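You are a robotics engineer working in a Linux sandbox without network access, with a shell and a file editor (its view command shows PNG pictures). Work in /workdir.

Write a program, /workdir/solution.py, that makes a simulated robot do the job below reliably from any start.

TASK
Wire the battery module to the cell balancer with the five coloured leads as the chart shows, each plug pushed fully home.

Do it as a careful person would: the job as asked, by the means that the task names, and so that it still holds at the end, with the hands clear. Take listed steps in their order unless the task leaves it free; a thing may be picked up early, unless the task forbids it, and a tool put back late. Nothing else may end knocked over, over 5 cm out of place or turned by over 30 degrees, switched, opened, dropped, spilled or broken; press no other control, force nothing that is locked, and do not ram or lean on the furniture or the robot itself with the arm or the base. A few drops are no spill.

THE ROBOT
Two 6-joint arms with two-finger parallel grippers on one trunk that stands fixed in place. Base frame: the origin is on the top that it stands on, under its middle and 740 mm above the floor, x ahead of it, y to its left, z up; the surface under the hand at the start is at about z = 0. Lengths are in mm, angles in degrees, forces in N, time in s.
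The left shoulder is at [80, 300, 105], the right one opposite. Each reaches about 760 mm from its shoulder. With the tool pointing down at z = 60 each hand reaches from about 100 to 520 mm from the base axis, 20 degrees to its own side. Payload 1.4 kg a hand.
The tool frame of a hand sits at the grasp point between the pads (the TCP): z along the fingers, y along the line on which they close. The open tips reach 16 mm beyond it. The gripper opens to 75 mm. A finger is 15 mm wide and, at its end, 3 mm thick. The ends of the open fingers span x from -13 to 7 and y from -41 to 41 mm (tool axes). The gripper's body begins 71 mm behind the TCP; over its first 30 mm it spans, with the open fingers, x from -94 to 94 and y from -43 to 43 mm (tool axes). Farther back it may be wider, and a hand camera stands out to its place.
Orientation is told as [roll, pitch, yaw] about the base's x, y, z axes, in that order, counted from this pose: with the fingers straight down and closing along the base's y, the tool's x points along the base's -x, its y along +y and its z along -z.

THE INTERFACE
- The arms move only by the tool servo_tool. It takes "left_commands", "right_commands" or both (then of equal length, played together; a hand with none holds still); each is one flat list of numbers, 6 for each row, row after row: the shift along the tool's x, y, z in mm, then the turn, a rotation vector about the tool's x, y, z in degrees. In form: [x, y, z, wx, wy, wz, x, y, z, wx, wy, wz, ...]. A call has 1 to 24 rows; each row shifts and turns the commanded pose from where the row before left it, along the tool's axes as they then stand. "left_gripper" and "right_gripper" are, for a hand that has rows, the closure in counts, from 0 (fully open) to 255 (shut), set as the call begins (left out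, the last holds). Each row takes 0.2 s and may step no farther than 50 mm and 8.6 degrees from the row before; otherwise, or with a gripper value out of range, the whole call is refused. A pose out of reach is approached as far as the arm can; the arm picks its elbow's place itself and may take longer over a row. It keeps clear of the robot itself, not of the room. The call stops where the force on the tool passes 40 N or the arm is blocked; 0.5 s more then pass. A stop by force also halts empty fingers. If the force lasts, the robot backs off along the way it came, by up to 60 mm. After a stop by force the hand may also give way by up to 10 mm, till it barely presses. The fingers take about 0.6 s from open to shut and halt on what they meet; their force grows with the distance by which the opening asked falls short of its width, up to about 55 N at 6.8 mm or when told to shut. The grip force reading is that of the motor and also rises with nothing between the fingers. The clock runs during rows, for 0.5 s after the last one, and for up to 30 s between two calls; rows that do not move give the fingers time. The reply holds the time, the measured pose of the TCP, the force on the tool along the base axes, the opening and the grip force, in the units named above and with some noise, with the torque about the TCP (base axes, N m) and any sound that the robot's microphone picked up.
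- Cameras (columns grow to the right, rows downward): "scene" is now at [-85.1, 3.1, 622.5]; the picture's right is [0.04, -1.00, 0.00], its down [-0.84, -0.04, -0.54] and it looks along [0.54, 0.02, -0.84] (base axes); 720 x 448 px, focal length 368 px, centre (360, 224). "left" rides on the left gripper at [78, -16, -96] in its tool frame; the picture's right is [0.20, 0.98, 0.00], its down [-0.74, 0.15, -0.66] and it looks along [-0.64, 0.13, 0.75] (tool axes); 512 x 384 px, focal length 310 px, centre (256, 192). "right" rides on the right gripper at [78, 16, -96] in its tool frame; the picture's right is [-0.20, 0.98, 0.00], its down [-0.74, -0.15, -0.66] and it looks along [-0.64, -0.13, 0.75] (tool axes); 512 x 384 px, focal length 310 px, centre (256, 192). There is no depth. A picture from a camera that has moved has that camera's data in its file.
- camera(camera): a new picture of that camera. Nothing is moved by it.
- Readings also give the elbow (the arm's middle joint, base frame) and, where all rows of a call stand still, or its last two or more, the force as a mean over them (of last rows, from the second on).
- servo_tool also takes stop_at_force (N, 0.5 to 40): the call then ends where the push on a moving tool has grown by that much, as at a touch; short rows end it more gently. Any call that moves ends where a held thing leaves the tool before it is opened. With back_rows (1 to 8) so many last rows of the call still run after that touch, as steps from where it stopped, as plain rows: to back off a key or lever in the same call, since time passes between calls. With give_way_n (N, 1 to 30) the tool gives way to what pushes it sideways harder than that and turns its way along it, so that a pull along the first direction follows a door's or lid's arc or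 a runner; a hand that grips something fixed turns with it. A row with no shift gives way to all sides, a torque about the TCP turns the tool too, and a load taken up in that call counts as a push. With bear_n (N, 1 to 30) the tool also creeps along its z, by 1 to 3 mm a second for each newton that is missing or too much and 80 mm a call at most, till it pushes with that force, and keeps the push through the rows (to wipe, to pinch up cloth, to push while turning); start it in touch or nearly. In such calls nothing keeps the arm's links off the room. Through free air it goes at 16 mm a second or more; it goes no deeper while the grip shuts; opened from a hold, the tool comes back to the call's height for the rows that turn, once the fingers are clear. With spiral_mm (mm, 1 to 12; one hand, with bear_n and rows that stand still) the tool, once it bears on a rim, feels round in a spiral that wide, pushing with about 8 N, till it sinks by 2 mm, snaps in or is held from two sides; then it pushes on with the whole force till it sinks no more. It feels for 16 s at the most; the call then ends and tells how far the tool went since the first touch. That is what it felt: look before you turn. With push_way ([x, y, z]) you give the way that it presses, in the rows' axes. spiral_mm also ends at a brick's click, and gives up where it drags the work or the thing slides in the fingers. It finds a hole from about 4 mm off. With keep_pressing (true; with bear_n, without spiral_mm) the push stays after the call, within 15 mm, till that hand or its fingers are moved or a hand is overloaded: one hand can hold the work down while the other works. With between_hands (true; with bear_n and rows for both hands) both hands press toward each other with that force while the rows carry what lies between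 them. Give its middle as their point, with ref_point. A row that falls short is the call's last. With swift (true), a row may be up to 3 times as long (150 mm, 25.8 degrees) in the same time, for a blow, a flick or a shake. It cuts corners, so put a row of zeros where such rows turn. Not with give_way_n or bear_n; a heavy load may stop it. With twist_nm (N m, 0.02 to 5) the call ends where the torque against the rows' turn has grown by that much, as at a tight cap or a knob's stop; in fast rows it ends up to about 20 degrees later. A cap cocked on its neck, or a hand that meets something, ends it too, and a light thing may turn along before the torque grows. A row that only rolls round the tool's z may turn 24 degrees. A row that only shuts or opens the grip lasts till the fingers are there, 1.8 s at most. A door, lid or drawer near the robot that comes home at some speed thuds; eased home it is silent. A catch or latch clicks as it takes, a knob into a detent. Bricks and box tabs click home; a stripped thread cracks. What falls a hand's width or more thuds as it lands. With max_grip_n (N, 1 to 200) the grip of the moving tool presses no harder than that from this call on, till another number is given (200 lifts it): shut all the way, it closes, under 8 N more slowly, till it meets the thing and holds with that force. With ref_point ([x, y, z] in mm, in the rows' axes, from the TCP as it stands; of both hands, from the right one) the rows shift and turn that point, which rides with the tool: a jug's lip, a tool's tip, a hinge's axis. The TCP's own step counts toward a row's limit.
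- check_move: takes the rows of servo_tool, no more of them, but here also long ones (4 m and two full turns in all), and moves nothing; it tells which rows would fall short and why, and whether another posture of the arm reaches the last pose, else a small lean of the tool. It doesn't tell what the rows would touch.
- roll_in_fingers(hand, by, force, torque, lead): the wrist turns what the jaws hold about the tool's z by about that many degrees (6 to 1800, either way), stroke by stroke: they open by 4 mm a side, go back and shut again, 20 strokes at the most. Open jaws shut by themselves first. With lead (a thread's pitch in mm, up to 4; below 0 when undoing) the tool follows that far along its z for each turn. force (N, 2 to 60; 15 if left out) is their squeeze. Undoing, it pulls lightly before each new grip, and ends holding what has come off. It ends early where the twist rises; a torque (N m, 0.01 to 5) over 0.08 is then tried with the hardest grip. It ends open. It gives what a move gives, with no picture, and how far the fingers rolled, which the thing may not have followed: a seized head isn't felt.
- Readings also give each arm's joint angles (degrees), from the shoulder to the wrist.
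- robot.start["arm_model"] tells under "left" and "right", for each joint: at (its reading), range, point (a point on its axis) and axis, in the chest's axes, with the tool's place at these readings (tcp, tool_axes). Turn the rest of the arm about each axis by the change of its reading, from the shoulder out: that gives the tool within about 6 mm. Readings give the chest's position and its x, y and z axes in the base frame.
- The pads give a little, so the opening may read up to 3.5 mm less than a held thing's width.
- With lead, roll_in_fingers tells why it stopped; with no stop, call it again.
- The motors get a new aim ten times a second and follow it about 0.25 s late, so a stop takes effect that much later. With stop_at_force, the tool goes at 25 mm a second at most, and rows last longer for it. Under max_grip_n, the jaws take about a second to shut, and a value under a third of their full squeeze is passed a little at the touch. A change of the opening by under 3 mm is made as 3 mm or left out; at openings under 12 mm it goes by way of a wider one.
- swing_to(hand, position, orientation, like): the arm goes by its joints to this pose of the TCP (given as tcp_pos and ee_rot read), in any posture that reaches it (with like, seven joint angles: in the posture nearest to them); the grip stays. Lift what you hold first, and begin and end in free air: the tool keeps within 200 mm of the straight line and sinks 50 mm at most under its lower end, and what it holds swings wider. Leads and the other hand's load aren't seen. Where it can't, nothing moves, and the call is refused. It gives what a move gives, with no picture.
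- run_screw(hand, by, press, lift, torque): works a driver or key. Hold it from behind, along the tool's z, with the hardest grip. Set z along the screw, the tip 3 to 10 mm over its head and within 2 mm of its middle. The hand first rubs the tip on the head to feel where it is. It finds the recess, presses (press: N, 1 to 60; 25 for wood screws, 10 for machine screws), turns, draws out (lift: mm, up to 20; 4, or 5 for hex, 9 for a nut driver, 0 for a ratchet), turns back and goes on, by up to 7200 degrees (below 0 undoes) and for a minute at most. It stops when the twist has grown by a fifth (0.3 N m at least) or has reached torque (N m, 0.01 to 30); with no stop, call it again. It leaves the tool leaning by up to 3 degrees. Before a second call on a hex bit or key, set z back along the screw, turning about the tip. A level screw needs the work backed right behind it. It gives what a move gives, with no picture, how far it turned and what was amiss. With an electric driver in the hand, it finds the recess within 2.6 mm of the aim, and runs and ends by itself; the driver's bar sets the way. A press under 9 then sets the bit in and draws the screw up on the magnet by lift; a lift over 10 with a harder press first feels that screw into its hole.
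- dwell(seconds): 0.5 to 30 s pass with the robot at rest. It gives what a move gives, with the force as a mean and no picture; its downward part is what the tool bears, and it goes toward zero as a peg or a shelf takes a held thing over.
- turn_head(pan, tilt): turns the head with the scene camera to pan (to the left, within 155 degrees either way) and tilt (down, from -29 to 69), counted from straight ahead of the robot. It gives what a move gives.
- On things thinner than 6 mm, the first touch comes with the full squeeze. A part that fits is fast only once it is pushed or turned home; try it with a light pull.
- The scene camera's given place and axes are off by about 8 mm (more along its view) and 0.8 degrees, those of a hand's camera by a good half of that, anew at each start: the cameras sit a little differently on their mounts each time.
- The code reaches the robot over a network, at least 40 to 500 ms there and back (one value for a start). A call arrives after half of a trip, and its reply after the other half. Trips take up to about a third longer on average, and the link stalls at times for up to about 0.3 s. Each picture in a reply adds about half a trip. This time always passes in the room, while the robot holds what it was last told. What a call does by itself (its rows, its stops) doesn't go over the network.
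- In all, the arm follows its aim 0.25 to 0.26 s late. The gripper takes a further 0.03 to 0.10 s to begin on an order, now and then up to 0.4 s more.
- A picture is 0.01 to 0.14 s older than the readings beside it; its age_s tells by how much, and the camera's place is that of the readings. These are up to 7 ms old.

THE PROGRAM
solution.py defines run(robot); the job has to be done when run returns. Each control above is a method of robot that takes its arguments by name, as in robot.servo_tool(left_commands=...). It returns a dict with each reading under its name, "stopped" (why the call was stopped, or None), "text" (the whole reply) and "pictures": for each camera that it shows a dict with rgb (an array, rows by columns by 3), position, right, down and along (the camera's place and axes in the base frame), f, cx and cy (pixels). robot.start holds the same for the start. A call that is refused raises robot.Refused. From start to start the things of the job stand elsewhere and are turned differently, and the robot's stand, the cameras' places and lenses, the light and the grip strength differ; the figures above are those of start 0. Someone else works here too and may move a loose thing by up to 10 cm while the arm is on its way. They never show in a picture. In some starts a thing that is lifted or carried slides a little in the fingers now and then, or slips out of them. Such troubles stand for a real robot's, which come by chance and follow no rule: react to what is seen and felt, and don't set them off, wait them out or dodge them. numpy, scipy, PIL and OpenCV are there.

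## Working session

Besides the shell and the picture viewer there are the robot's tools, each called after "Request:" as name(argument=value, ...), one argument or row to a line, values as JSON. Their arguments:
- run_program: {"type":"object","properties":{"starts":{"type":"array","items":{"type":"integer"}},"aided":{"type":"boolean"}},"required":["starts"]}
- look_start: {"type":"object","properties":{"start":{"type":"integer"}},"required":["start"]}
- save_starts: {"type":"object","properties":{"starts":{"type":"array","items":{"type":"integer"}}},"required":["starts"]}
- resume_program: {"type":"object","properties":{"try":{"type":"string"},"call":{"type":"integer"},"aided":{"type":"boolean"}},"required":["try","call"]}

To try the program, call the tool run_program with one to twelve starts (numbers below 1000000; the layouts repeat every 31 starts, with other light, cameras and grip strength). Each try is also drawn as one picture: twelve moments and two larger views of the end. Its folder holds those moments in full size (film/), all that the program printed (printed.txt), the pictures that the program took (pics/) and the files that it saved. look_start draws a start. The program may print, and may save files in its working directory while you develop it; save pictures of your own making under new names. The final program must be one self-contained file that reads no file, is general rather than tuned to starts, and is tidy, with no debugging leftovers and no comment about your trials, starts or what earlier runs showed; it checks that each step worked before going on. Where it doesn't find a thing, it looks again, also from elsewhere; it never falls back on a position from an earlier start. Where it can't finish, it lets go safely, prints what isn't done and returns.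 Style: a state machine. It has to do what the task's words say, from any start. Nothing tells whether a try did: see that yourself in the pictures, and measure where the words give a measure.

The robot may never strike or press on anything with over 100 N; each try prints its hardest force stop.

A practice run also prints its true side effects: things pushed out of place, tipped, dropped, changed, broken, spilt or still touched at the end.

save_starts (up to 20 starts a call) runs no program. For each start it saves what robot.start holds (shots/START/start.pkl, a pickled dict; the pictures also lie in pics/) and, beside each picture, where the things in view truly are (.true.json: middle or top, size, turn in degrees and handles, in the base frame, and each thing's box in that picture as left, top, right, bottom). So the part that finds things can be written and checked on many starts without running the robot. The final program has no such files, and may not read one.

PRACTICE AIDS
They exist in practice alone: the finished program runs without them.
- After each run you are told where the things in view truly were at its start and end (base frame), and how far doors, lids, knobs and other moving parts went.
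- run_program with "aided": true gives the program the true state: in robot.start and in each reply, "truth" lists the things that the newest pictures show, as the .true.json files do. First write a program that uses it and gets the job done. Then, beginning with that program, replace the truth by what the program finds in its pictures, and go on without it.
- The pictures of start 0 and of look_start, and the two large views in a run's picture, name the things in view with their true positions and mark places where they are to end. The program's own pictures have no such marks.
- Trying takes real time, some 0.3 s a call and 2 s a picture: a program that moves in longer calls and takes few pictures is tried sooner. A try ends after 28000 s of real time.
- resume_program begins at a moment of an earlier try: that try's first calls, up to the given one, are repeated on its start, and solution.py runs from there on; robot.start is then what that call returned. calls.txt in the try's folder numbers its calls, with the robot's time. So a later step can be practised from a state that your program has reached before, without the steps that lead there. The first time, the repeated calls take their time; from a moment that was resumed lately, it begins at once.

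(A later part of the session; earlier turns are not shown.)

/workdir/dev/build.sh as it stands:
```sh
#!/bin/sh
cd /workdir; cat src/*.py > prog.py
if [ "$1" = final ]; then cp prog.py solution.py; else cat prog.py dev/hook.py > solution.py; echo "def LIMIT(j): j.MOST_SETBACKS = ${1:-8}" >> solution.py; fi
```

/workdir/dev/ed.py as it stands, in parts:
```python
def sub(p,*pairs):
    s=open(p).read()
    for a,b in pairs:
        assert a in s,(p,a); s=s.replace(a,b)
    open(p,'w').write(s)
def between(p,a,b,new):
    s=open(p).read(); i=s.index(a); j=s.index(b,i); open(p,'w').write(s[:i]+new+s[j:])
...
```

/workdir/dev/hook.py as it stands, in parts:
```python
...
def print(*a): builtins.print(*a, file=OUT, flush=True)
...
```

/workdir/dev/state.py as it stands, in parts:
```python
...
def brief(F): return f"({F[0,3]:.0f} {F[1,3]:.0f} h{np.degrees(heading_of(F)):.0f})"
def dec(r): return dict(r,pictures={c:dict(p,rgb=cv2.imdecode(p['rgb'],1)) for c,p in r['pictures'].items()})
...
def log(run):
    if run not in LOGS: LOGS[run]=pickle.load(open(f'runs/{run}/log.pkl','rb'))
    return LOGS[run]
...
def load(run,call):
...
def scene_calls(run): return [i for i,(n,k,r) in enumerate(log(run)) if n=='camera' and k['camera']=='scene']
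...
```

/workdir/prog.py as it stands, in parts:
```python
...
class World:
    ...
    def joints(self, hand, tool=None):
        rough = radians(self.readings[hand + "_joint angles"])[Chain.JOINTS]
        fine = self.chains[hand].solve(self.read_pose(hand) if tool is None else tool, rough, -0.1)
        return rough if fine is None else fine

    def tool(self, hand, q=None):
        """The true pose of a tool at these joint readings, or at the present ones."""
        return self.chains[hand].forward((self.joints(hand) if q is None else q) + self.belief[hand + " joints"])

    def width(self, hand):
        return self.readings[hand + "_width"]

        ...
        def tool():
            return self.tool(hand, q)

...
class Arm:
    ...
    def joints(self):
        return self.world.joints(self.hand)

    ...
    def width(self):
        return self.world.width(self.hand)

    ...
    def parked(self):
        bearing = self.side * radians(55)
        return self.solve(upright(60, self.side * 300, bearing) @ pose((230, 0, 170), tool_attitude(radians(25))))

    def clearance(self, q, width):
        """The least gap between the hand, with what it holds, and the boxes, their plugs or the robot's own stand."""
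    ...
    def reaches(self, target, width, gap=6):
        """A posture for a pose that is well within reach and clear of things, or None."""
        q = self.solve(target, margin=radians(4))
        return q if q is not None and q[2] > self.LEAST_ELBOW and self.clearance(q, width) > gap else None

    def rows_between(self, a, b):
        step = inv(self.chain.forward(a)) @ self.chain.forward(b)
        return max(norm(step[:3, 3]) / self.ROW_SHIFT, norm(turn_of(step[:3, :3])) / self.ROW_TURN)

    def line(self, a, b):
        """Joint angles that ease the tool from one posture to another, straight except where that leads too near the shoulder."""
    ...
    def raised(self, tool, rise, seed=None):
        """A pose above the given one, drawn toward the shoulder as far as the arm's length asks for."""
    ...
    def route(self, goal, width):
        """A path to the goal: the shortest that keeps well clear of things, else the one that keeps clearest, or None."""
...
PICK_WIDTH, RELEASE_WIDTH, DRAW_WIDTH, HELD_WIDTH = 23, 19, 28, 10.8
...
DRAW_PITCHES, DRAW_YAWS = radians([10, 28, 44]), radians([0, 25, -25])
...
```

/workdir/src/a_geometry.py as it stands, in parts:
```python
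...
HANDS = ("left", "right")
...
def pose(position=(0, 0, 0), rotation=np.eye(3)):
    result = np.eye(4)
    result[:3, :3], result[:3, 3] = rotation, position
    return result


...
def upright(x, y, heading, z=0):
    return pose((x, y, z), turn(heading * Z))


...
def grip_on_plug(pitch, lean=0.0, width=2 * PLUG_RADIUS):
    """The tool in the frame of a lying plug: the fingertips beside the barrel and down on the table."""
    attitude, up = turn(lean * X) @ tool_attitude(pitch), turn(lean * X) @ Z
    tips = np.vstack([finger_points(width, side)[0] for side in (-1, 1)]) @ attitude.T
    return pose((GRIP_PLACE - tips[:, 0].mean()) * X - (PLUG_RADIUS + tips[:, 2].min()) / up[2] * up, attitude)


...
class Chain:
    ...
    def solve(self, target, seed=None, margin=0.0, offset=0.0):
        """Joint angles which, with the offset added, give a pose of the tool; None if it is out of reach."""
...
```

```bash
cd /workdir && cat src/d_motion.py
```

```text
# ---------------------------------------------------------------- motion

SHUT = 255


class Setback(Exception):
    """A step did not work."""


class HeldBack(Setback):
    """A lead keeps the hand from following."""


def closure_for(width):
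    return int(round((74.9 - width) * 3.39))


class Arm:
    """One arm. Its joints are springs with friction: each trails its aim by some slack, and bends under load."""
    SLACK = radians([0.25, 0.47, 0.55, 0.7, 0.48, 0.3])
    STIFFNESS = 1000.0 * np.array([80, 80, 80, 10, 10, 10])
    MOST_BEND = radians(27)
    LEAST_ELBOW, LEAST_REACH = radians(18), 260
    DETOURS = ((45, 0), (90, 0), (0, 170), (45, 170), (100, 190), (-50, 190))
    RUN_UP, MOST_LAG, MOST_TUG = radians(0.5), 22, 38
    STEERING_WEIGHT = np.array([1, 1, 1, 15, 15, 15.0])
    ROW_SHIFT, ROW_TURN, ROWS_PER_CALL = 45, radians(8), 24

    def __init__(self, world, hand):
        self.world, self.hand, self.chain = world, hand, world.chains[hand]
        self.side = 1 if hand == "left" else -1
        self.aim, self.slack, self.way = self.joints(), self.SLACK.copy(), np.zeros(6)
        self.heard_snap = False

    def joints(self):
        return self.world.joints(self.hand)

    def tool(self, q=None):
        return self.world.tool(self.hand, q)

    def width(self):
        return self.world.width(self.hand)

    def solve(self, target, seed=None, margin=radians(1.5)):
        return self.chain.solve(target, seed, margin, self.world.belief[self.hand + " joints"])

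    def parked(self):
        bearing = self.side * radians(55)
        return self.solve(upright(60, self.side * 300, bearing) @ pose((230, 0, 170), tool_attitude(radians(25))))

    def clearance(self, q, width):
        """The least gap between the hand, with what it holds, and the boxes, their plugs or the robot's own stand."""
        points = hand_points(self.hand, round(width))
        if self.world.holder == self.hand:
            points = np.vstack([points, apply(self.world.plug(), plug_points())])
        tool, joints, _ = self.chain.links(q + self.world.belief[self.hand + " joints"])
        points, forearm = apply(tool, points), np.linspace(joints[2], joints[4], 10)
        gaps = [norm(forearm[:, :2] - POSTS[0], axis=1).min() - POST_RADII[0] - ARM_RADIUS]
        gaps += [box_gap(BOXES[name], frame, points).min() for name, frame in self.world.boxes().items()]
        gaps += [box_gap(plate, upright(*place, 0), points).min() for plate, place in PLATES]
        for frame in self.world.seated_plugs():
            local = apply(inv(frame), points)
            gaps.append(norm(local - np.outer(np.clip(local[:, 0], -BARREL, 0), X), axis=1).min() - PLUG_RADIUS + 3)
        return min(gaps + [(norm(points[:, None, :2] - POSTS, axis=-1) - POST_RADII).min()])

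    def reaches(self, target, width, gap=6):
        """A posture for a pose that is well within reach and clear of things, or None."""
        q = self.solve(target, margin=radians(4))
        return q if q is not None and q[2] > self.LEAST_ELBOW and self.clearance(q, width) > gap else None

    def rows_between(self, a, b):
        step = inv(self.chain.forward(a)) @ self.chain.forward(b)
        return max(norm(step[:3, 3]) / self.ROW_SHIFT, norm(turn_of(step[:3, :3])) / self.ROW_TURN)

    def line(self, a, b):
        """Joint angles that ease the tool from one posture to another, straight except where that leads too near the shoulder."""
        axis = self.chain.points[0] * (1, 1, 0)
        start, end = (self.tool(q)[:3, 3] - axis for q in (a, b))
        least = min(self.LEAST_REACH, norm(start[:2]), norm(end[:2]))
        path = []
        for share in np.linspace(0, 1, int(1.6 * self.rows_between(a, b)) + 3)[1:-1]:
            share = share * share * (3 - 2 * share)
            q, place = a + share * (b - a), start + share * (end - start)
            place[:2] *= max(1, least / norm(place[:2]))
            even = self.solve(pose(axis + place, self.tool(q)[:3, :3]), q, 0)
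            path.append(q if even is None else even)
        return path + [b]

    def raised(self, tool, rise, seed=None):
        """A pose above the given one, drawn toward the shoulder as far as the arm's length asks for."""
        homeward = (self.chain.points[0] - tool[:3, 3]) * (1, 1, 0)
        for length in (0, 15, 30, 50):
            target = shifted(tool, rise * Z + length * homeward / norm(homeward))
            q = self.solve(target, self.joints() if seed is None else seed)
            if q is not None and q[2] > self.LEAST_ELBOW:
                break
        return target

    def path(self, stops):
        return [q for a, b in itertools.pairwise([self.joints()] + stops) for q in self.line(a, b)]

    def detours(self, q):
        """Ways out of a posture, by rising and drawing back from the boxes, each with its length."""
        tool, back = self.tool(q), -self.world.box("balancer")[:3, 0]
        yield 0, []
        for length, height in self.DETOURS:
            place = self.raised(shifted(tool, length * back), max(height - tool[2, 3], 0), q)
            via = self.solve(place, q)
            if via is not None and distance(place, tool) > 10:
                yield distance(place, tool), [via]

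    def route(self, goal, width):
        """A path to the goal: the shortest that keeps well clear of things, else the one that keeps clearest, or None."""
        ends = (self.joints(), goal)
        gaps = [self.clearance(q, width) for q in ends]
        best, widest = None, min(gaps + [4]) - 3
        for (_, first), (_, last) in sorted(itertools.product(*map(self.detours, ends)), key=lambda pair: pair[0][0] + pair[1][0]):
            path = self.path(first + last + [goal])
            along = np.linspace(0, len(path) - 1, len(path))
            wanted = np.minimum(18, np.minimum(gaps[0] - 2 + 1.5 * along, gaps[1] - 2 + 1.5 * along[::-1]))
            met = np.array([self.clearance(q, width) for q in path])
            if all(met > wanted):
                return path
            if met.min() > widest:
                best, widest = path, met.min()
        return best

    def send(self, aims, closure=None):
        """Command a row of aims, then rest for a moment. Tells whether the robot played it all."""
        rows = []
        for a, b in itertools.pairwise([self.aim] + aims):
            frames = [self.chain.forward(q) for q in np.linspace(a, b, int(1.05 * self.rows_between(a, b)) + 2)]
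            steps = [inv(here) @ there for here, there in itertools.pairwise(frames)]
            rows += [np.r_[step[:3, 3], np.degrees(turn_of(step[:3, :3]))] for step in steps]
            self.aim = b
        rows.append(np.zeros(6))
        for first in range(0, len(rows), self.ROWS_PER_CALL):
            order = {self.hand + "_commands": np.ravel(rows[first:first + self.ROWS_PER_CALL]).tolist()}
            if closure is not None:
                order[self.hand + "_gripper"] = closure
            reply = self.world.readings = self.world.robot.servo_tool(**order)
            self.heard_snap |= "snap" in str(reply.get("heard"))
            if reply["stopped"] or "out of reach" in reply["text"]:
                self.aim, self.way = self.joints(), np.zeros(6)
                return False
        return True

    def follow(self, path, closure=None, free=True):
        """Move along a path, leading each joint by its slack; in free air, learn from where the joints end up."""
        mark, way_before = self.joints(), self.way
        lead, aims = self.aim - mark if free else self.way * self.slack, []
        for q in path:
            moves = np.abs(q - mark) > radians(0.06)
            self.way, mark = np.where(moves, np.sign(q - mark), self.way), np.where(moves, q, mark)
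            lead = np.where(moves, self.way * self.slack, lead)
            aims.append(q + lead)
        if not self.send(aims, closure):
            raise Setback("the arm was stopped")
        if free:
            if distance(self.tool(), self.tool(path[-1])) > self.MOST_LAG:
                raise HeldBack("the hand is held back")
            short = path[-1] - self.joints()
            turned = (self.way * way_before < 0) & (len(path) < 4)
            self.slack = np.clip(self.slack + 0.2 * turned * self.way * short, 0.6 * self.SLACK, 1.5 * self.SLACK)
            self.aim = self.aim - short + np.clip(0.4 * short, -radians(0.15), radians(0.15))

    def near(self, target, seed=None):
        q = self.solve(target, self.joints() if seed is None else seed, 0)
        if q is None:
            raise Setback("a pose is out of reach")
        return q

    def move(self, *targets, closure=None, free=True):
        self.follow(self.path([self.near(target) for target in targets]), closure, free=free)

    def travel(self, goal, width=None):
        path = None if goal is None else self.route(goal, width or self.width())
        if path is None:
            raise Setback("there is no clear way")
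        if self.world.holder == self.hand:
            self.tug(path)
        else:
            self.follow(path, width and closure_for(width))

    def tug(self, path):
        """Follow a path with a lead in the hand, piece by piece, so as to stop before the lead is pulled hard."""
        for first in range(0, len(path), 2):
            piece = path[first:first + 2]
            self.follow(piece, free=False)
            if distance(self.tool(), self.tool(piece[-1])) > self.MOST_TUG:
                raise HeldBack("the lead is caught")

    def steering(self, q, point):
        """How each joint shifts a point of the tool and turns the tool, the turn weighted as a length."""
        return self.chain.jacobian(q + self.world.belief[self.hand + " joints"], point) * self.STEERING_WEIGHT[:, None]

    def run_up(self, target, onward, point):
        """Go to a pose in such a way that the joints can creep on from there, and steer a little, without turning back."""
        q = self.near(target)
        steering = self.steering(q, point)
        wishes = [20 * onward] + [5 * onward + 1.5 * side * across for across in null_space([onward]).T for side in (-1, 1)]
        way = min(grid(*[(-1, 1)] * 6), key=lambda way: sum(nnls(steering * way, np.r_[wish, 0, 0, 0])[1] for wish in wishes))
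        self.follow(self.path([q - way * self.RUN_UP]) + [q - share * way * self.RUN_UP for share in (1, 0.5, 0)])

    def creep(self, point, *targets):
        """Bring a point of the tool exactly to its places, in small steps for which no joint turns back through its slack."""
        q, path = self.joints(), []
        self.aim = q + self.way * self.slack
        for target in targets:
            start, length = q, distance(self.tool(q), target)
            for _ in range(2):
                tool, steering = self.tool(q), self.steering(q, point)
                wish = np.r_[apply(target, point) - apply(tool, point), turn_of(target[:3, :3] @ tool[:3, :3].T)] * self.STEERING_WEIGHT
                q = start + self.way * nnls(steering * self.way, wish + steering @ (q - start))[0]
            path += list(np.linspace(start, q, int(length / 3) + 2)[1:])
        if not self.send([q + self.way * self.slack for q in path]):
            raise Setback("the arm was stopped")

    def felt(self):
        return norm(self.world.readings[self.hand + "_contact_force"])

    def leans_on_something(self):
        """A push with the pin leaves hardly any torque about the grasp point; a touch with the hand's body does."""
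        return norm(self.world.readings[self.hand + "_wrist_torque"]) > 1.3

    def grip(self, closure):
        self.send([self.aim] * 3, closure)

    def bend(self, q, force, point):
        """How far the joints' aims have to lie ahead for a point of the tool to push with this force."""
        return self.steering(q, point)[:3].T @ force / self.STIFFNESS

    def share_allowed(self, q, bend):
        """How many times a bend fits into what the joints can take."""
        room = np.where(bend > 0, self.chain.limits[:, 1] - q, q - self.chain.limits[:, 0]) - radians(2)
        return (np.clip(room, 0, self.MOST_BEND) / (np.abs(bend) + 1e-9)).min()

    def strength(self, q, way, point):
        """The greatest force with which a point of the tool can push that way."""
        return self.share_allowed(q, self.bend(q, way, point))

    def push(self, target, force, point):
        """Hold the tool at a pose while a point of it pushes. Tells whether that went without a stop."""
        q, now = self.near(target), self.joints()
        bend = q + self.way * self.slack + self.bend(q, force, point) - now
        return self.send([now + bend * min(1, self.share_allowed(now, bend))])

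    def relax(self):
        self.send([self.joints()])
        self.way = np.zeros(6)
```

```bash
cd /workdir && cat src/a_geometry.py; grep -n -A22 'TASK Drawi' runs/020_start2/out.txt | cut -c1-200; cat dev/state.py
```

```text
"""Wire a battery module to a cell balancer with five banana leads, as the chart shows.

The program has four layers:
  geometry  shapes of the things, of the hands and of the arms,
  sight     one Gaussian belief about cameras, arms and things, fitted to edges in the pictures,
  motion    paths, fine moves and pushes for arms whose joints are soft and have friction,
  job       a state machine that takes the plugs one by one and pushes each home.

Lengths are in mm, angles in radians, forces in N. A pose is a 4 x 4 matrix. The frame of a plug
lies in the front of its barrel with x along the pin, that of a socket in its mouth with x inward,
that of a box under the middle of its front face with x inward.
"""
import contextlib
import copy
import functools
import itertools
import math
from collections import namedtuple

import cv2
import numpy as np
from numpy import radians
from numpy.linalg import inv, norm
from scipy.linalg import null_space
from scipy.optimize import nnls
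from scipy.sparse.csgraph import dijkstra
from scipy.spatial.distance import cdist
from scipy.spatial.transform import Rotation

# ---------------------------------------------------------------- geometry

X, Y, Z = np.eye(3)
HANDS = ("left", "right")
COLOURS = ("black", "red", "white", "yellow", "blue")
ROWS = range(len(COLOURS))

Box = namedtuple("Box", "width depth face_top top light_face socket_names")
BOXES = {
    "module": Box(198.2, 135, 98, 114, True, ("B-", "B1", "B2", "B3", "B+")),
    "balancer": Box(204.5, 150, 122.7, 122.7, False, ("COM", "1", "2", "3", "4")),
}
FOOT, SOCKET_HEIGHT, SOCKET_PITCH, DISC_RADIUS, HOLE_RADIUS = 1.9, 40, 34, 9.35, 2.2
PIN, BARREL, BOOT, PLUG_RADIUS, CABLE, LEAD_SPAN = 18, 28, 9, 6, 300, 270

FINGER_TIP = np.array([7.3, 0, 13.5])
FINGER_SLANT = -0.082
FINGER_STATIONS = np.array([0, 4, 10, 18, 26, 34, 42, 50, 58, 85])
FINGER_THICKNESS = np.array([2.2, 2.7, 3.4, 4.3, 5.0, 6.9, 9.7, 12.3, 14.9, 40])
FINGER_BREADTH = np.array([14.1, 18.2, 24.4, 30.9, 37.1, 43.3, 49.6, 55.9, 62.2, 85])
CAMERA_MIDDLE, CAMERA_HALF = np.array([93, 16, -108]), 12
BODY, WRIST = ((-94, -43, -101), (20, 43, -57)), ((-40, -40, -200), (40, 40, -110))
GRIP_PLACE = -16
POSTS, POST_RADII, ARM_RADIUS = np.array([(10, 0), (60, 300), (60, -300)]), np.array([36, 66, 66]), 45
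ARM_PLATE, HEAD_PLATE = Box(234, 114, 22, 22, False, ()), Box(110, 110, 40, 40, False, ())
PLATES = ((ARM_PLATE, (3, 300)), (ARM_PLATE, (3, -300)), (HEAD_PLATE, (-45, 0)))


def turn(vector):
    return cv2.Rodrigues(np.asarray(vector, float))[0]


def turn_of(matrix):
    return cv2.Rodrigues(np.ascontiguousarray(matrix))[0].ravel()


def pose(position=(0, 0, 0), rotation=np.eye(3)):
    result = np.eye(4)
    result[:3, :3], result[:3, 3] = rotation, position
    return result


def nudge(six):
    return pose(six[:3], turn(six[3:]))


def upright(x, y, heading, z=0):
    return pose((x, y, z), turn(heading * Z))


def bearing_of(vector):
    return np.arctan2(vector[1], vector[0])


def wrapped(angle):
    return (angle + np.pi) % (2 * np.pi) - np.pi


def heading_of(frame):
    return bearing_of(frame[:, 0])


def apply(frame, points):
    return np.asarray(points) @ frame[:3, :3].T + frame[:3, 3]


def shifted(frame, vector):
    return pose(frame[:3, 3] + vector, frame[:3, :3])


def distance(a, b):
    return norm(a[:3, 3] - b[:3, 3])


def rolled(angle):
    return pose(rotation=turn(angle * X))


def grid(*axes):
    return np.stack(np.meshgrid(*axes, indexing="ij"), -1).reshape(-1, len(axes)).astype(float)


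def tool_attitude(pitch):
    """Fingers down and closing along y, then swung forward by the pitch."""
    return turn(-pitch * Y) @ np.diag([-1.0, 1, -1])


def socket_in_box(row):
    return pose((0, (2 - row) * SOCKET_PITCH, SOCKET_HEIGHT))


def box_bounds(box):
    return np.array([0, -box.width / 2, 0]), np.array([box.depth, box.width / 2, box.top])


def box_gap(box, frame, points):
    """Distance of each point from a box, negative inside it."""
    low, high = box_bounds(box)
    local = apply(inv(frame), points)
    beyond = np.maximum(low - local, local - high)
    return norm(np.maximum(beyond, 0), axis=-1) + np.minimum(beyond.max(-1), 0)


def hidden_by_box(box, frame, eye, points, margin=0):
    low, high = box_bounds(box)
    start = apply(inv(frame), eye)
    ray = apply(inv(frame), points) - start + 1e-9
    a, b = (low - margin - start) / ray, (high + margin - start) / ray
    enter, leave = np.minimum(a, b).max(-1), np.maximum(a, b).min(-1)
    return (enter < leave) & (enter < 1) & (leave > 0)


def on_finger(points):
    """From a finger's own axes, which start at its tip, to the tool frame."""
    return np.asarray(points, float) @ turn(FINGER_SLANT * Y).T + FINGER_TIP


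def finger_points(width, side, breadth=FINGER_BREADTH, thickness=FINGER_THICKNESS):
    """Points on one finger in the tool frame, by station from the tip on."""
    return on_finger([[(-share * b, side * (width / 2 + t * (1 - 0.5 * share) * outer), -a)
                       for share in np.linspace(0, 1, 6) for outer in (0, 1)]
                      for a, t, b in zip(FINGER_STATIONS, thickness, breadth)])


def shell_points(low, high, step=9):
    """Points all over the outside of a block."""
    points = grid(*[np.linspace(a, b, int((b - a) / step) + 2) for a, b in zip(low, high)])
    return points[((points == low) | (points == high)).any(1)]


def plug_points(front=PIN):
    return grid((front, -BARREL - BOOT), (-PLUG_RADIUS, PLUG_RADIUS), (-PLUG_RADIUS, PLUG_RADIUS))


def tilted(angle, pivot=(GRIP_PLACE, 0, 0)):
    """A turn of a plug that lowers its pin."""
    return pose(pivot) @ pose(rotation=turn(angle * Y)) @ pose(-np.array(pivot))


def tilt_of(plug):
    return -np.arcsin(plug[2, 0])


def grip_on_plug(pitch, lean=0.0, width=2 * PLUG_RADIUS):
    """The tool in the frame of a lying plug: the fingertips beside the barrel and down on the table."""
    attitude, up = turn(lean * X) @ tool_attitude(pitch), turn(lean * X) @ Z
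    tips = np.vstack([finger_points(width, side)[0] for side in (-1, 1)]) @ attitude.T
    return pose((GRIP_PLACE - tips[:, 0].mean()) * X - (PLUG_RADIUS + tips[:, 2].min()) / up[2] * up, attitude)


@functools.cache
def hand_points(hand, width):
    """Points on the outside of a hand, in its tool frame."""
    hull = (FINGER_BREADTH[0] + 1.27 * np.minimum(FINGER_STATIONS, 70), FINGER_THICKNESS[0] + 0.22 * FINGER_STATIONS)
    fingers = [finger_points(width, side, *hull).reshape(-1, 3) for side in (-1, 1)]
    camera = CAMERA_MIDDLE * (1, -1 if hand == "left" else 1, 1)
    return np.vstack([*fingers, shell_points(camera - CAMERA_HALF, camera + CAMERA_HALF), shell_points(*BODY), shell_points(*WRIST, 16)])


class Chain:
    """Kinematics of one six-joint arm."""
    JOINTS = [0, 1, 3, 4, 5, 6]
    TURN_WEIGHT = np.array([1, 1, 1, 200, 200, 200.0])

    def __init__(self, start, hand):
        model, chest = start["arm_model"][hand], np.array(start["chest position"])
        self.rest = radians(model["at"])[self.JOINTS]
        self.limits = radians(model["range"])[self.JOINTS]
        self.points = np.array(model["point"])[self.JOINTS] + chest
        axes = np.array(model["axis"], float)[self.JOINTS]
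        self.axes = axes / norm(axes, axis=1, keepdims=True)
        self.tool = pose(model["tcp"] + chest, Rotation.from_matrix(np.transpose(model["tool_axes"])).as_matrix())

    def links(self, q):
        """The tool's pose, and a point and the axis of each joint."""
        rotation, shift = np.eye(3), np.zeros(3)
        points, axes = np.empty((6, 3)), np.empty((6, 3))
        for i in range(6):
            points[i], axes[i] = rotation @ self.points[i] + shift, rotation @ self.axes[i]
            rotation = rotation @ turn(self.axes[i] * (q[i] - self.rest[i]))
            shift = points[i] - rotation @ self.points[i]
        return pose(shift, rotation) @ self.tool, points, axes

    def forward(self, q):
        return self.links(q)[0]

    def jacobian(self, q, point=(0, 0, 0)):
        tool, points, axes = self.links(q)
        return np.vstack([np.cross(axes, apply(tool, point) - points).T, axes.T])

    def solve(self, target, seed=None, margin=0.0, offset=0.0):
        """Joint angles which, with the offset added, give a pose of the tool; None if it is out of reach."""
        if seed is None:
            bearing = bearing_of(apply(target, (0, 0, -180)) - self.points[0])
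            twist = np.arctan2(target[0, 1], target[1, 1]) + bearing
            seed = [-bearing, 0.3, 1.9, 0.7, np.pi / 2, wrapped(twist)]
        low, high = self.limits[:, 0] + margin, self.limits[:, 1] - margin
        q = np.clip(seed, low, high)
        for _ in range(25):
            tool = self.forward(q + offset)
            error = np.r_[target[:3, 3] - tool[:3, 3], turn_of(target[:3, :3] @ tool[:3, :3].T)] * self.TURN_WEIGHT
            if norm(error) < 0.03:
                return q
            jacobian = self.jacobian(q + offset) * self.TURN_WEIGHT[:, None]
            step = np.linalg.solve(jacobian.T @ jacobian + 25 * np.eye(6), jacobian.T @ error)
            q = np.clip(q + step * min(1, 0.5 / np.abs(step).max()), low, high)
        return None


357:  == TASK Drawi white cover 0.0 (195 -183 6 h-47) right DRAW to (74 -113 6 h-56) cost 147
358-  == EXPECT (251 -187 6 h-23) (244 -151 6 h-12) [[44.0, -0.0, 175.0], [44.0, -0.0, 175.0]]
359-[177] t=281.9 draw_clear
360-      move n=39 at [ 198.3 -188.1   57.8] err [-0.5 -0.7 -2.6] 
361-      move n=5 at [ 198.  -188.5   35.8] err [-0.9 -1.1  0.4] 
362-      creep err [ 0.6 -0.4  0.1] 
363-      creep err [0.4 0.3 8.4] 
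364-      move n=2 at [ 198.3 -187.2   28.5] err [-0.5  0.2  1.2] 
365-      move n=2 at [ 180.9 -166.9   28.3] err [0.8 0.8 1. ] 
366-      move n=2 at [ 130.  -133.8   29.1] err [0.9 1.3 1.8] 
367-      move n=2 at [  83.2 -121.9   27.8] err [-0.4 -0.1  0.5] 
368-      move n=2 at [  75.1 -117.4   22.5] err [-1.8  0.5  0.1] 
369-      move n=1 at [  75.5 -117.3   22. ] err [-1.3  0.7  4.6] 
370-[189] t=310.6 withdraw
371-      move n=4 at [  78.6 -113.7   95.7] err [-1.  -0.2  0.7] 
372-withdraw: there is no clear way
373-[191] t=313.8 recover
374-[192] t=318.6 withdraw
375-withdraw: there is no clear way
376-[193] t=320.1 recover
377-[194] t=324.9 withdraw
378-withdraw: there is no clear way
379-[195] t=326.3 recover
# load(run, call): present code's World/Planner in the state that the run's own program had just before that call
import sys,pickle,os,glob,importlib.util; sys.path.insert(0,'.'); os.environ['OUTF']='tmp/replay.txt'
import numpy as np, cv2, prog
from prog import *
np.set_printoptions(suppress=True,precision=1,linewidth=200)
def brief(F): return f"({F[0,3]:.0f} {F[1,3]:.0f} h{np.degrees(heading_of(F)):.0f})"
def dec(r): return dict(r,pictures={c:dict(p,rgb=cv2.imdecode(p['rgb'],1)) for c,p in r['pictures'].items()})
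LOGS={}
def log(run):
    if run not in LOGS: LOGS[run]=pickle.load(open(f'runs/{run}/log.pkl','rb'))
    return LOGS[run]
def states(run):
    f=f'tmp/state_{run}.pkl'; L=log(run)
    if not os.path.exists(f):
        spec=importlib.util.spec_from_file_location('S',f'runs/{run}/solution.py'); S=importlib.util.module_from_spec(spec); spec.loader.exec_module(S); out={}
        class End(BaseException): pass
        class Play:
            class Refused(Exception): pass
            def __init__(s): s.start=dec(L[0][2]); s.i=0
            def __getattr__(s,name):
                def g(**k):
                    s.i+=1
                    if s.i>=len(L) or L[s.i][0]!=name: raise End
                    if name=='camera':
                        w=S.JOB.world; out[s.i]=pickle.dumps((w.belief.slots,w.belief.mean,w.belief.cov,w.seated,w.last_seen_from,{k:v for k,v in w.readings.items() if k!='pictures'},w.plug_colour,w.plug_base,w.holder))
                    return dec(L[s.i][2])
                return g
        try: S.run(Play())
        except End: pass
        pickle.dump(out,open(f,'wb'))
    return pickle.load(open(f,'rb'))
def load(run,call):
    L=log(run)
    class R:
        start=dec(L[0][2])
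        def camera(s,camera): return dec(L[call][2])
    j=Job(R()); w=j.world
    w.belief.slots,w.belief.mean,w.belief.cov,w.seated,w.last_seen_from,w.readings,w.plug_colour,w.plug_base,w.holder=pickle.loads(states(run)[call])
    for k,n in (('girth',1),('plug',6)):
        if k not in w.belief.slots: w.belief.reset(k,[0]*n)
    j.planner=Planner(w,j.arms,dict(black=0,white=1,yellow=2,blue=3,red=4))
    return j
def scene_calls(run): return [i for i,(n,k,r) in enumerate(log(run)) if n=='camera' and k['camera']=='scene']
def truth(run,call,colour): return [(t['centre'],t['yaw']+90) for t in log(run)[call][2].get('truth',[]) if t['name']==colour+' banana plug']
```

View /workdir/runs/020_start2/film.png

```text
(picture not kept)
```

```bash
cd /workdir && cat > tmp/t1.py <<'E'
import sys; sys.path.insert(0,'dev')
from state import *
for run in ('020_start2','020_start6'):
    L=log(run); c=scene_calls(run)[-1]; j=load(run,c); w=j.world; w.readings=dec(L[-1][2]); a=j.arms['right']
    print(np.degrees(a.joints()), np.degrees(a.parked()), a.tool()[:3,3], a.width(), np.degrees(a.chain.limits).T)
    ends=(a.joints(),a.parked()); print([a.clearance(q,23) for q in ends])
    for (_, first), (_, last) in sorted(itertools.product(*map(a.detours, ends)), key=lambda pair: pair[0][0] + pair[1][0])[:30:4]:
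        path=a.path(first+last+[ends[1]]); print(np.array([a.clearance(q,23) for q in path]).round())
    path=a.path([ends[1]])
    for q in path[::3]: print(np.degrees(q), a.tool(q)[:3,3], a.clearance(q,23))
E
python3 tmp/t1.py
```

```text
seated 4 setbacks 16
[ 81.2 -34.5 137.   54.7  71.3 -48.7] [-55.6 -22.5 113.7  62.2  88.9  -3.3] [  65.9 -114.7   94.8] 23.1 [[-148.  -88.    2.  -88.    2. -118.]
 [ 173.  118.  175.   88.  178.  118.]]
[np.float64(8.236810062620293), np.float64(18.218352278438203)]
[  8.   6.   4.   0.  -3.  -7. -10. -12. -18. -23. -26. -28. -28. -28. -24. -16.  -3.   6.  15.  20.  22.  20.  16.  11.   5.   0.  -9. -17. -24. -18. -11.  -2.   5.  11.  15.  17.  18.]
[  8.   6.   4.   2.  -1.  -4.  -7.  -9. -11. -15. -17. -18. -17. -14.  -7.  -1.   5.  10.  13.  13.  12.   8.   4.  -1. -10. -18. -17.  -9.   2.  14.  23.  32.  39.  46.  51.  54.  56.  45.  27.
  18.]
[  2.  -7. -10. -10. -11. -13. -17. -22. -26. -28. -26. -24. -23. -17.  -9.  -6.  -5.  -4.  -5. -20. -10.  39.  59.  63.  61.  55.  48.  38.  28.  18.  10.   4.  -6. -13. -19. -18. -14. -11.  -8.
  -7.  -1.  12.  18.]
[  8.   5.   2.  -2.  -7. -11. -14. -22. -29. -32. -29. -28. -25. -19. -14. -15. -26. -19.  46.  68.  71.  71.  69.  65.  60.  54.  45.  36.  26.  18.  11.   5.   1.  -3.  -6.  -6.  -6. -10. -12.
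  -1.  12.  18.]
[  8.   8.   8.   8.   8.   6.   4.   2.  -1.  -4.  -7.  -9. -11. -15. -17. -18. -17. -14.  -7.  -1.   5.  10.  13.  13.  12.   8.   4.  -1. -10. -18. -17.  -9.   2.  14.  23.  32.  39.  46.  51.
  54.  56.  45.  27.  18.]
[  3.  -5. -11. -14. -13. -13. -13. -13. -13. -11. -10.  -8.  -3.   5.   9.  13.  20.  24.  23.  21.  15.   7.  -4.  91.  92.  91.  87.  80.  72.  60.  47.  36.  26.  19.   8.   0.  -5.  -8. -10.
 -11.  -8.  -7.  -1.  12.  18.]
[  3.  -5. -11. -14. -13. -13. -13. -13. -13. -12. -11. -10.  -8.  -3.   3.   8.   3.  -6.   3.   9.  -8. -11.  16.  32.  40.  39.  35.  28.  21.  14.   4.  -4.  -9.  -7.   6.  18.  28.  37.  44.
  50.  54.  56.  45.  27.  18.]
[ 12.  21.  32.  41.  45.  45.  44.  42.  39.  37.  33.  29.  25.  22.  20.  18.  17.  17.  17.  18.  20.  21.  22.  21.  20.  18.  14.   8.   0.  -7. -13. -10.  -2.   8.  18.  26.  34.  41.  47.
  52.  55.  56.  45.  27.  18.]
[ 81.2 -34.6 137.   54.7  71.5 -48.3] [  66.2 -114.7   95. ] 7.669949337695243
[ 80.7 -35.  136.8  54.3  73.4 -43.4] [  70.7 -114.9   97.2] 0.33590372322031214
[ 78.9 -35.5 136.   53.9  77.1 -34.4] [  81.7 -115.9  101.8] -9.768100430706589
[ 73.9 -35.5 134.6  54.4  81.4 -24.4] [ 103.6 -119.8  108.3] -22.77229507799479
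[ 60.5 -34.9 132.5  56.   83.6 -19. ] [ 146.2 -135.9  116.1] -28.493805256329537
[ 29.2 -33.5 129.6  59.2  79.4 -28.1] [ 215.9 -199.9  124.8] -15.57497880400745
[-13.7 -30.3 125.5  65.1  72.  -47.8] [ 243.9 -323.3  133.9] 14.85313017100465
[-38.7 -29.2 122.8  67.9  71.  -50.6] [ 217.4 -397.9  142.9] 20.427557781364797
[-49.4 -30.2 121.5  67.4  74.1 -40.5] [ 194.3 -427.9  151.4] 5.426656633963006
[-53.7 -31.3 120.6  66.6  78.9 -27. ] [ 180.3 -441.2  158.8] -16.905515060986247
[-55.  -28.  117.9  64.3  83.9 -14.7] [ 183.1 -462.1  164.7] -10.800600562353338
[-55.5 -24.  114.9  62.6  87.5  -6.3] [ 189.6 -481.4  168.6] 10.86127515604393
[-55.6 -22.5 113.7  62.2  88.9  -3.3] [ 191.9 -488.4  170. ] 18.218352278438203
seated 4 setbacks 16
[ 94.2 -23.6 129.   65.1  84.9 -55.1] [-53.3 -23.2 113.7  62.   92.   -0.1] [  67.5 -122.2   95.9] 23.1 [[-148.  -88.    2.  -88.    2. -118.]
 [ 173.  118.  175.   88.  178.  118.]]
[np.float64(7.94787912795006), np.float64(18.21840640333987)]
[  8.   8.   9.  11.  14.  18.  24.  15.   7.   1.  -4.  -5.  -3.   6.  13.  18.  23.  24.  23.  19.  12.   6.  -1.  -7. -19. -20. -14.  -6.   2.   9.  14.  17.  18.]
[  8.   8.   9.  12.  17.  22.  26.  22.  16.  12.  10.  11.  15.  15.  17.  18.  18.  16.  12.   7.   1.  -4. -14. -11.  -4.   6.  18.  28.  37.  45.  51.  55.  56.  45.  27.  18.]
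[  2.  -2.  -0.  -0.  -1.  -1.  -2.  -3.  -4.  -7. -13. -15. -14. -13. -11.  -8. -11. -19.  16.  52.  60.  60.  56.  50.  41.  29.  18.   8.   0. -10. -20. -19. -16. -12.  -9.  -8.  -2.  11.  18.]
[  8.   8.   8.   9.  11.  12.  14.   2.  -9. -18. -22. -21. -21. -21. -26.  10.  56.  63.  64.  63.  61.  57.  50.  42.  32.  21.  12.   4.  -3.  -5.  -7.  -8.  -8. -12. -14.  -2.  12.  18.]
[  5.   1.  -2.  -1.  -0.  -0.  -1.  -1.  -2.  -3.  -4.  -7. -13. -15. -14. -13. -11.  -8. -11. -19.  16.  52.  60.  60.  56.  50.  41.  29.  18.   8.   0. -10. -20. -19. -16. -12.  -9.  -8.  -2.
  11.  18.]
[  3.  -2.   4.  17.  22.  21.  18.  14.  10.   5.   2.   2.   4.   3.  -0.   3.   8.  11.  11.   7.  -9.  78.  84.  86.  83.  76.  65.  51.  38.  26.  17.   4.  -5. -12. -15. -12.  -9.  -8.  -2.
  11.  18.]
[  2.  -2.  -0.  -0.  -1.  -1.  -1.  -2.  -2.  -9. -14. -14. -12.  -6.   3.   5.   4.   7.  66.  15.  13.  11.  70.  71.  68.  62.  54.  42.  30.  19.  10.   3.  -2.  -6.  -8.  -8. -12. -14.  -2.
  12.  18.]
[  3.  -2.   4.  17.  22.  20.  15.   8.   3.  -2.  -5.  -4.  -3.   2.  14.  20.  30.  44.  64.  82.   8.   6.   5.   3.  74.  80.  79.  71.  62.  49.  35.  23.  14.   7.  -2.  -8. -11. -12. -14.
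 -12.  -0.  13.  18.]
[ 94.  -23.6 128.9  65.1  85.  -54.7] [  67.9 -122.2   96.1] 8.151879051279892
[ 92.  -23.9 128.5  64.7  85.7 -49. ] [  73.7 -122.6   98.9] 10.90773656692982
[ 87.  -24.5 127.7  64.3  87.4 -38.9] [  88.5 -124.3  104.5] 23.882416171819926
[ 76.3 -25.4 126.5  64.3  89.4 -28.7] [ 120.1 -132.5  112.2] 0.6688796516430102
[ 51.8 -26.9 125.4  65.3  89.3 -28.2] [ 183.6 -172.   121.3] -2.536849015986917
[  6.7 -28.6 124.   68.2  83.9 -45.5] [ 237.7 -292.2  131.3] 17.603130225305833
[-27.3 -29.3 122.1  70.4  80.4 -51.5] [ 215.3 -386.5  141.3] 22.89075201095801
[-42.6 -30.6 120.9  69.7  81.1 -40.5] [ 189.7 -421.6  150.8] 5.602181178410547
[-49.4 -32.2 120.2  68.4  84.3 -24.9] [ 174.8 -435.7  159. ] -18.838238904009458
[-52.1 -27.2 116.7  64.3  88.4 -10.8] [ 184.2 -465.7  165.4] -6.325353721482173
[-53.1 -23.9 114.2  62.3  91.4  -2. ] [ 190.6 -484.5  169.2] 14.35691160481963
```

```bash
cd /workdir && cat dev/ed.py && cat dev/opts.py | head -30 && cat > tmp/e1.py <<'E'
import sys; sys.path.insert(0,'dev')
from ed import *
between(D,'    def line(self, a, b):','    def raised(self','''    def line(self, a, b, swung=False):
        """Joint angles that ease the tool from one posture to another, straight or swung round the shoulder."""
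        axis = self.chain.points[0] * (1, 1, 0)
        start, end = (self.tool(q)[:3, 3] - axis for q in (a, b))
        least = min(self.LEAST_REACH, norm(start[:2]), norm(end[:2]))
        path = []
        for share in np.linspace(0, 1, int(1.6 * self.rows_between(a, b)) + 3)[1:-1]:
            share = share * share * (3 - 2 * share)
            q, place = a + share * (b - a), start + share * (end - start)
            place[:2] = self.tool(q)[:2, 3] - axis[:2] if swung else place[:2] * max(1, least / norm(place[:2]))
            even = self.solve(pose(axis + place, self.tool(q)[:3, :3]), q, 0)
            path.append(q if even is None else even)
        return path + [b]

''')
sub(D,'''    def path(self, stops):
        return [q for a, b in itertools.pairwise([self.joints()] + stops) for q in self.line(a, b)]''','''    def path(self, stops, swung=False):
        return [q for a, b in itertools.pairwise([self.joints()] + stops) for q in self.line(a, b, swung)]''')
sub(D,'''        for (_, first), (_, last) in sorted(itertools.product(*map(self.detours, ends)), key=lambda pair: pair[0][0] + pair[1][0]):
            path = self.path(first + last + [goal])
''','''        ways = [(out + home + 60 * swung, first + last, swung)
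                for (out, first), (home, last), swung in itertools.product(*map(self.detours, ends), (False, True))]
        for _, stops, swung in sorted(ways, key=lambda way: way[0]):
            path = self.path(stops + [goal], swung)
''')
E
python3 tmp/e1.py && sh dev/build.sh 12 && cat > tmp/t1.py <<'E'
import sys,time; sys.path.insert(0,'dev')
from state import *
for run in ('020_start2','020_start6'):
    L=log(run); c=scene_calls(run)[-1]; j=load(run,c); w=j.world; w.readings=dec(L[-1][2]); a=j.arms['right']
    t=time.time(); p=a.route(a.parked(),23); print(time.time()-t, p and np.array([a.clearance(q,23) for q in p]).round())
rng=np.random.default_rng(0); bad=0; n=0; slow=[]
while n<150:
    hand=HANDS[n%2]; a=j.arms[hand]
    T=upright(rng.uniform(40,420),rng.uniform(-450,450),rng.uniform(-np.pi,np.pi),6)@grip_on_plug(rng.choice(DRAW_PITCHES))
    q=a.reaches(T,DRAW_WIDTH,10)
    if q is None: continue
    n+=1
    a.joints=lambda q=q:q
    q2=a.solve(a.raised(a.tool(q),95-T[2,3]),q,0)
    if q2 is None: print('noraise',hand,brief(T)); continue
    c1=min(a.clearance(s,23) for s in a.path([q2]))
    a.joints=lambda q=q2:q
    t=time.time(); p=a.route(a.parked(),23); slow.append(time.time()-t)
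    m=p and min(a.clearance(s,23) for s in p)
    if p is None or m<5 or c1<5: print(hand,brief(T),np.degrees(q),round(c1),m)
print(np.percentile(slow,[50,90,100]))
E
python3 tmp/t1.py
```

```text
def sub(p,*pairs):
    s=open(p).read()
    for a,b in pairs:
        assert a in s,(p,a); s=s.replace(a,b)
    open(p,'w').write(s)
def between(p,a,b,new):
    s=open(p).read(); i=s.index(a); j=s.index(b,i); open(p,'w').write(s[:i]+new+s[j:])
A,B,C,D,J=('src/'+n+'.py' for n in ('a_geometry','b_sight','c_world','d_motion','e_job'))
# opts.py: per layout and socket, the best push per hand (lean:strength)
import sys,pickle; sys.path.insert(0,'.')
from prog import *
import prog
BX=pickle.load(open('tmp/boxes.pkl','rb'))
def job_for(n):
    class R: start=pickle.load(open(f'shots/{n}/start.pkl','rb'))
    j=Job(R()); w=j.world
    for name,F in zip(('module','balancer'),BX[n]): w.belief.reset(name,(1,1,.01),(F[0,3],F[1,3],heading_of(F)))
    j.planner=Planner(w,j.arms,dict(black=0,white=1,yellow=2,blue=3,red=4)); return j
if __name__=='__main__':
  for n in range(31):
    j=job_for(n); line=f'{n:2d} '
    for box in BOXES:
        for row in ROWS:
            S=j.world.socket(box,row); cell=''
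            for h,arm in j.arms.items():
                o=min(j.planner.ways_to_push(arm,S),default=None)
                if o:
                    q=arm.reaches(S@rolled(o[1])@inv(HELD),RELEASE_WIDTH,0); cell+=f'{h[0]}{np.degrees(o[1]):+.0f}:{arm.strength(q,S[:3,0],HELD[:3,3]):.0f}'
            line+=f'{cell:17s}'
        line+='|'
    print(line)
[ 81.2 -34.5 137.   54.7  71.3 -48.7] [-55.6 -22.5 113.7  62.2  88.9  -3.3] [  65.9 -114.7   94.8] 23.1 [[-148.  -88.    2.  -88.    2. -118.]
 [ 173.  118.  175.   88.  178.  118.]]
[np.float64(8.236810062620293), np.float64(18.218352278438203)]
[  8.   6.   4.   0.  -3.  -7. -10. -12. -18. -23. -26. -28. -28. -28. -24. -16.  -3.   6.  15.  20.  22.  20.  16.  11.   5.   0.  -9. -17. -24. -18. -11.  -2.   5.  11.  15.  17.  18.]
[  8.   6.   4.   2.  -1.  -4.  -7.  -9. -11. -15. -17. -18. -17. -14.  -7.  -1.   5.  10.  13.  13.  12.   8.   4.  -1. -10. -18. -17.  -9.   2.  14.  23.  32.  39.  46.  51.  54.  56.  45.  27.
  18.]
[  2.  -7. -10. -10. -11. -13. -17. -22. -26. -28. -26. -24. -23. -17.  -9.  -6.  -5.  -4.  -5. -20. -10.  39.  59.  63.  61.  55.  48.  38.  28.  18.  10.   4.  -6. -13. -19. -18. -14. -11.  -8.
  -7.  -1.  12.  18.]
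[  8.   5.   2.  -2.  -7. -11. -14. -22. -29. -32. -29. -28. -25. -19. -14. -15. -26. -19.  46.  68.  71.  71.  69.  65.  60.  54.  45.  36.  26.  18.  11.   5.   1.  -3.  -6.  -6.  -6. -10. -12.
  -1.  12.  18.]
[  8.   8.   8.   8.   8.   6.   4.   2.  -1.  -4.  -7.  -9. -11. -15. -17. -18. -17. -14.  -7.  -1.   5.  10.  13.  13.  12.   8.   4.  -1. -10. -18. -17.  -9.   2.  14.  23.  32.  39.  46.  51.
  54.  56.  45.  27.  18.]
[  3.  -5. -11. -14. -13. -13. -13. -13. -13. -11. -10.  -8.  -3.   5.   9.  13.  20.  24.  23.  21.  15.   7.  -4.  91.  92.  91.  87.  80.  72.  60.  47.  36.  26.  19.   8.   0.  -5.  -8. -10.
 -11.  -8.  -7.  -1.  12.  18.]
[  3.  -5. -11. -14. -13. -13. -13. -13. -13. -12. -11. -10.  -8.  -3.   3.   8.   3.  -6.   3.   9.  -8. -11.  16.  32.  40.  39.  35.  28.  21.  14.   4.  -4.  -9.  -7.   6.  18.  28.  37.  44.
  50.  54.  56.  45.  27.  18.]
[ 12.  21.  32.  41.  45.  45.  44.  42.  39.  37.  33.  29.  25.  22.  20.  18.  17.  17.  17.  18.  20.  21.  22.  21.  20.  18.  14.   8.   0.  -7. -13. -10.  -2.   8.  18.  26.  34.  41.  47.
  52.  55.  56.  45.  27.  18.]
[ 81.2 -34.6 137.   54.7  71.5 -48.3] [  66.2 -114.7   95. ] 7.669949337695243
[ 80.7 -35.  136.8  54.3  73.4 -43.4] [  70.7 -114.9   97.2] 0.33590372322031214
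[ 78.9 -35.5 136.   53.9  77.1 -34.4] [  81.7 -115.9  101.8] -9.768100430706589
[ 73.9 -35.5 134.6  54.4  81.4 -24.4] [ 103.6 -119.8  108.3] -22.77229507799479
[ 60.5 -34.9 132.5  56.   83.6 -19. ] [ 146.2 -135.9  116.1] -28.493805256329537
[ 29.2 -33.5 129.6  59.2  79.4 -28.1] [ 215.9 -199.9  124.8] -15.57497880400745
[-13.7 -30.3 125.5  65.1  72.  -47.8] [ 243.9 -323.3  133.9] 14.85313017100465
[-38.7 -29.2 122.8  67.9  71.  -50.6] [ 217.4 -397.9  142.9] 20.427557781364797
[-49.4 -30.2 121.5  67.4  74.1 -40.5] [ 194.3 -427.9  151.4] 5.426656633963006
[-53.7 -31.3 120.6  66.6  78.9 -27. ] [ 180.3 -441.2  158.8] -16.905515060986247
[-55.  -28.  117.9  64.3  83.9 -14.7] [ 183.1 -462.1  164.7] -10.800600562353338
[-55.5 -24.  114.9  62.6  87.5  -6.3] [ 189.6 -481.4  168.6] 10.86127515604393
[-55.6 -22.5 113.7  62.2  88.9  -3.3] [ 191.9 -488.4  170. ] 18.218352278438203
[ 94.2 -23.6 129.   65.1  84.9 -55.1] [-53.3 -23.2 113.7  62.   92.   -0.1] [  67.5 -122.2   95.9] 23.1 [[-148.  -88.    2.  -88.    2. -118.]
 [ 173.  118.  175.   88.  178.  118.]]
[np.float64(7.94787912795006), np.float64(18.21840640333987)]
[  8.   8.   9.  11.  14.  18.  24.  15.   7.   1.  -4.  -5.  -3.   6.  13.  18.  23.  24.  23.  19.  12.   6.  -1.  -7. -19. -20. -14.  -6.   2.   9.  14.  17.  18.]
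[  8.   8.   9.  12.  17.  22.  26.  22.  16.  12.  10.  11.  15.  15.  17.  18.  18.  16.  12.   7.   1.  -4. -14. -11.  -4.   6.  18.  28.  37.  45.  51.  55.  56.  45.  27.  18.]
[  2.  -2.  -0.  -0.  -1.  -1.  -2.  -3.  -4.  -7. -13. -15. -14. -13. -11.  -8. -11. -19.  16.  52.  60.  60.  56.  50.  41.  29.  18.   8.   0. -10. -20. -19. -16. -12.  -9.  -8.  -2.  11.  18.]
[  8.   8.   8.   9.  11.  12.  14.   2.  -9. -18. -22. -21. -21. -21. -26.  10.  56.  63.  64.  63.  61.  57.  50.  42.  32.  21.  12.   4.  -3.  -5.  -7.  -8.  -8. -12. -14.  -2.  12.  18.]
[  5.   1.  -2.  -1.  -0.  -0.  -1.  -1.  -2.  -3.  -4.  -7. -13. -15. -14. -13. -11.  -8. -11. -19.  16.  52.  60.  60.  56.  50.  41.  29.  18.   8.   0. -10. -20. -19. -16. -12.  -9.  -8.  -2.
  11.  18.]
[  3.  -2.   4.  17.  22.  21.  18.  14.  10.   5.   2.   2.   4.   3.  -0.   3.   8.  11.  11.   7.  -9.  78.  84.  86.  83.  76.  65.  51.  38.  26.  17.   4.  -5. -12. -15. -12.  -9.  -8.  -2.
  11.  18.]
[  2.  -2.  -0.  -0.  -1.  -1.  -1.  -2.  -2.  -9. -14. -14. -12.  -6.   3.   5.   4.   7.  66.  15.  13.  11.  70.  71.  68.  62.  54.  42.  30.  19.  10.   3.  -2.  -6.  -8.  -8. -12. -14.  -2.
  12.  18.]
[  3.  -2.   4.  17.  22.  20.  15.   8.   3.  -2.  -5.  -4.  -3.   2.  14.  20.  30.  44.  64.  82.   8.   6.   5.   3.  74.  80.  79.  71.  62.  49.  35.  23.  14.   7.  -2.  -8. -11. -12. -14.
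 -12.  -0.  13.  18.]
[ 94.  -23.6 128.9  65.1  85.  -54.7] [  67.9 -122.2   96.1] 8.151879051279892
[ 92.  -23.9 128.5  64.7  85.7 -49. ] [  73.7 -122.6   98.9] 10.90773656692982
[ 87.  -24.5 127.7  64.3  87.4 -38.9] [  88.5 -124.3  104.5] 23.882416171819926
[ 76.3 -25.4 126.5  64.3  89.4 -28.7] [ 120.1 -132.5  112.2] 0.6688796516430102
[ 51.8 -26.9 125.4  65.3  89.3 -28.2] [ 183.6 -172.   121.3] -2.536849015986917
[  6.7 -28.6 124.   68.2  83.9 -45.5] [ 237.7 -292.2  131.3] 17.603130225305833
[-27.3 -29.3 122.1  70.4  80.4 -51.5] [ 215.3 -386.5  141.3] 22.89075201095801
[-42.6 -30.6 120.9  69.7  81.1 -40.5] [ 189.7 -421.6  150.8] 5.602181178410547
[-49.4 -32.2 120.2  68.4  84.3 -24.9] [ 174.8 -435.7  159. ] -18.838238904009458
[-52.1 -27.2 116.7  64.3  88.4 -10.8] [ 184.2 -465.7  165.4] -6.325353721482173
[-53.1 -23.9 114.2  62.3  91.4  -2. ] [ 190.6 -484.5  169.2] 14.35691160481963Traceback (most recent call last):
  File "/workdir/tmp/e1.py", line 18, in <module>
    sub(D,'''    def path(self, stops):
    ~~~^^^^^^^^^^^^^^^^^^^^^^^^^^^^^^^^
            return [q for a, b in itertools.pairwise([self.joints()] + stops) for q in self.line(a, b)]''','''    def path(self, stops, swung=False):
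            ^^^^^^^^^^^^^^^^^^^^^^^^^^^^^^^^^^^^^^^^^^^^^^^^^^^^^^^^^^^^^^^^^^^^^^^^^^^^^^^^^^^^^^^^^^^^^^^^^^^^^^^^^^^^^^^^^^^^^^^^^^^^^^^^^^^^^^^^^
            return [q for a, b in itertools.pairwise([self.joints()] + stops) for q in self.line(a, b, swung)]''')
            ^^^^^^^^^^^^^^^^^^^^^^^^^^^^^^^^^^^^^^^^^^^^^^^^^^^^^^^^^^^^^^^^^^^^^^^^^^^^^^^^^^^^^^^^^^^^^^^^^^^^^^
  File "/workdir/dev/ed.py", line 3, in sub
    for a,b in pairs:
        ^^^
ValueError: too many values to unpack (expected 2)
```

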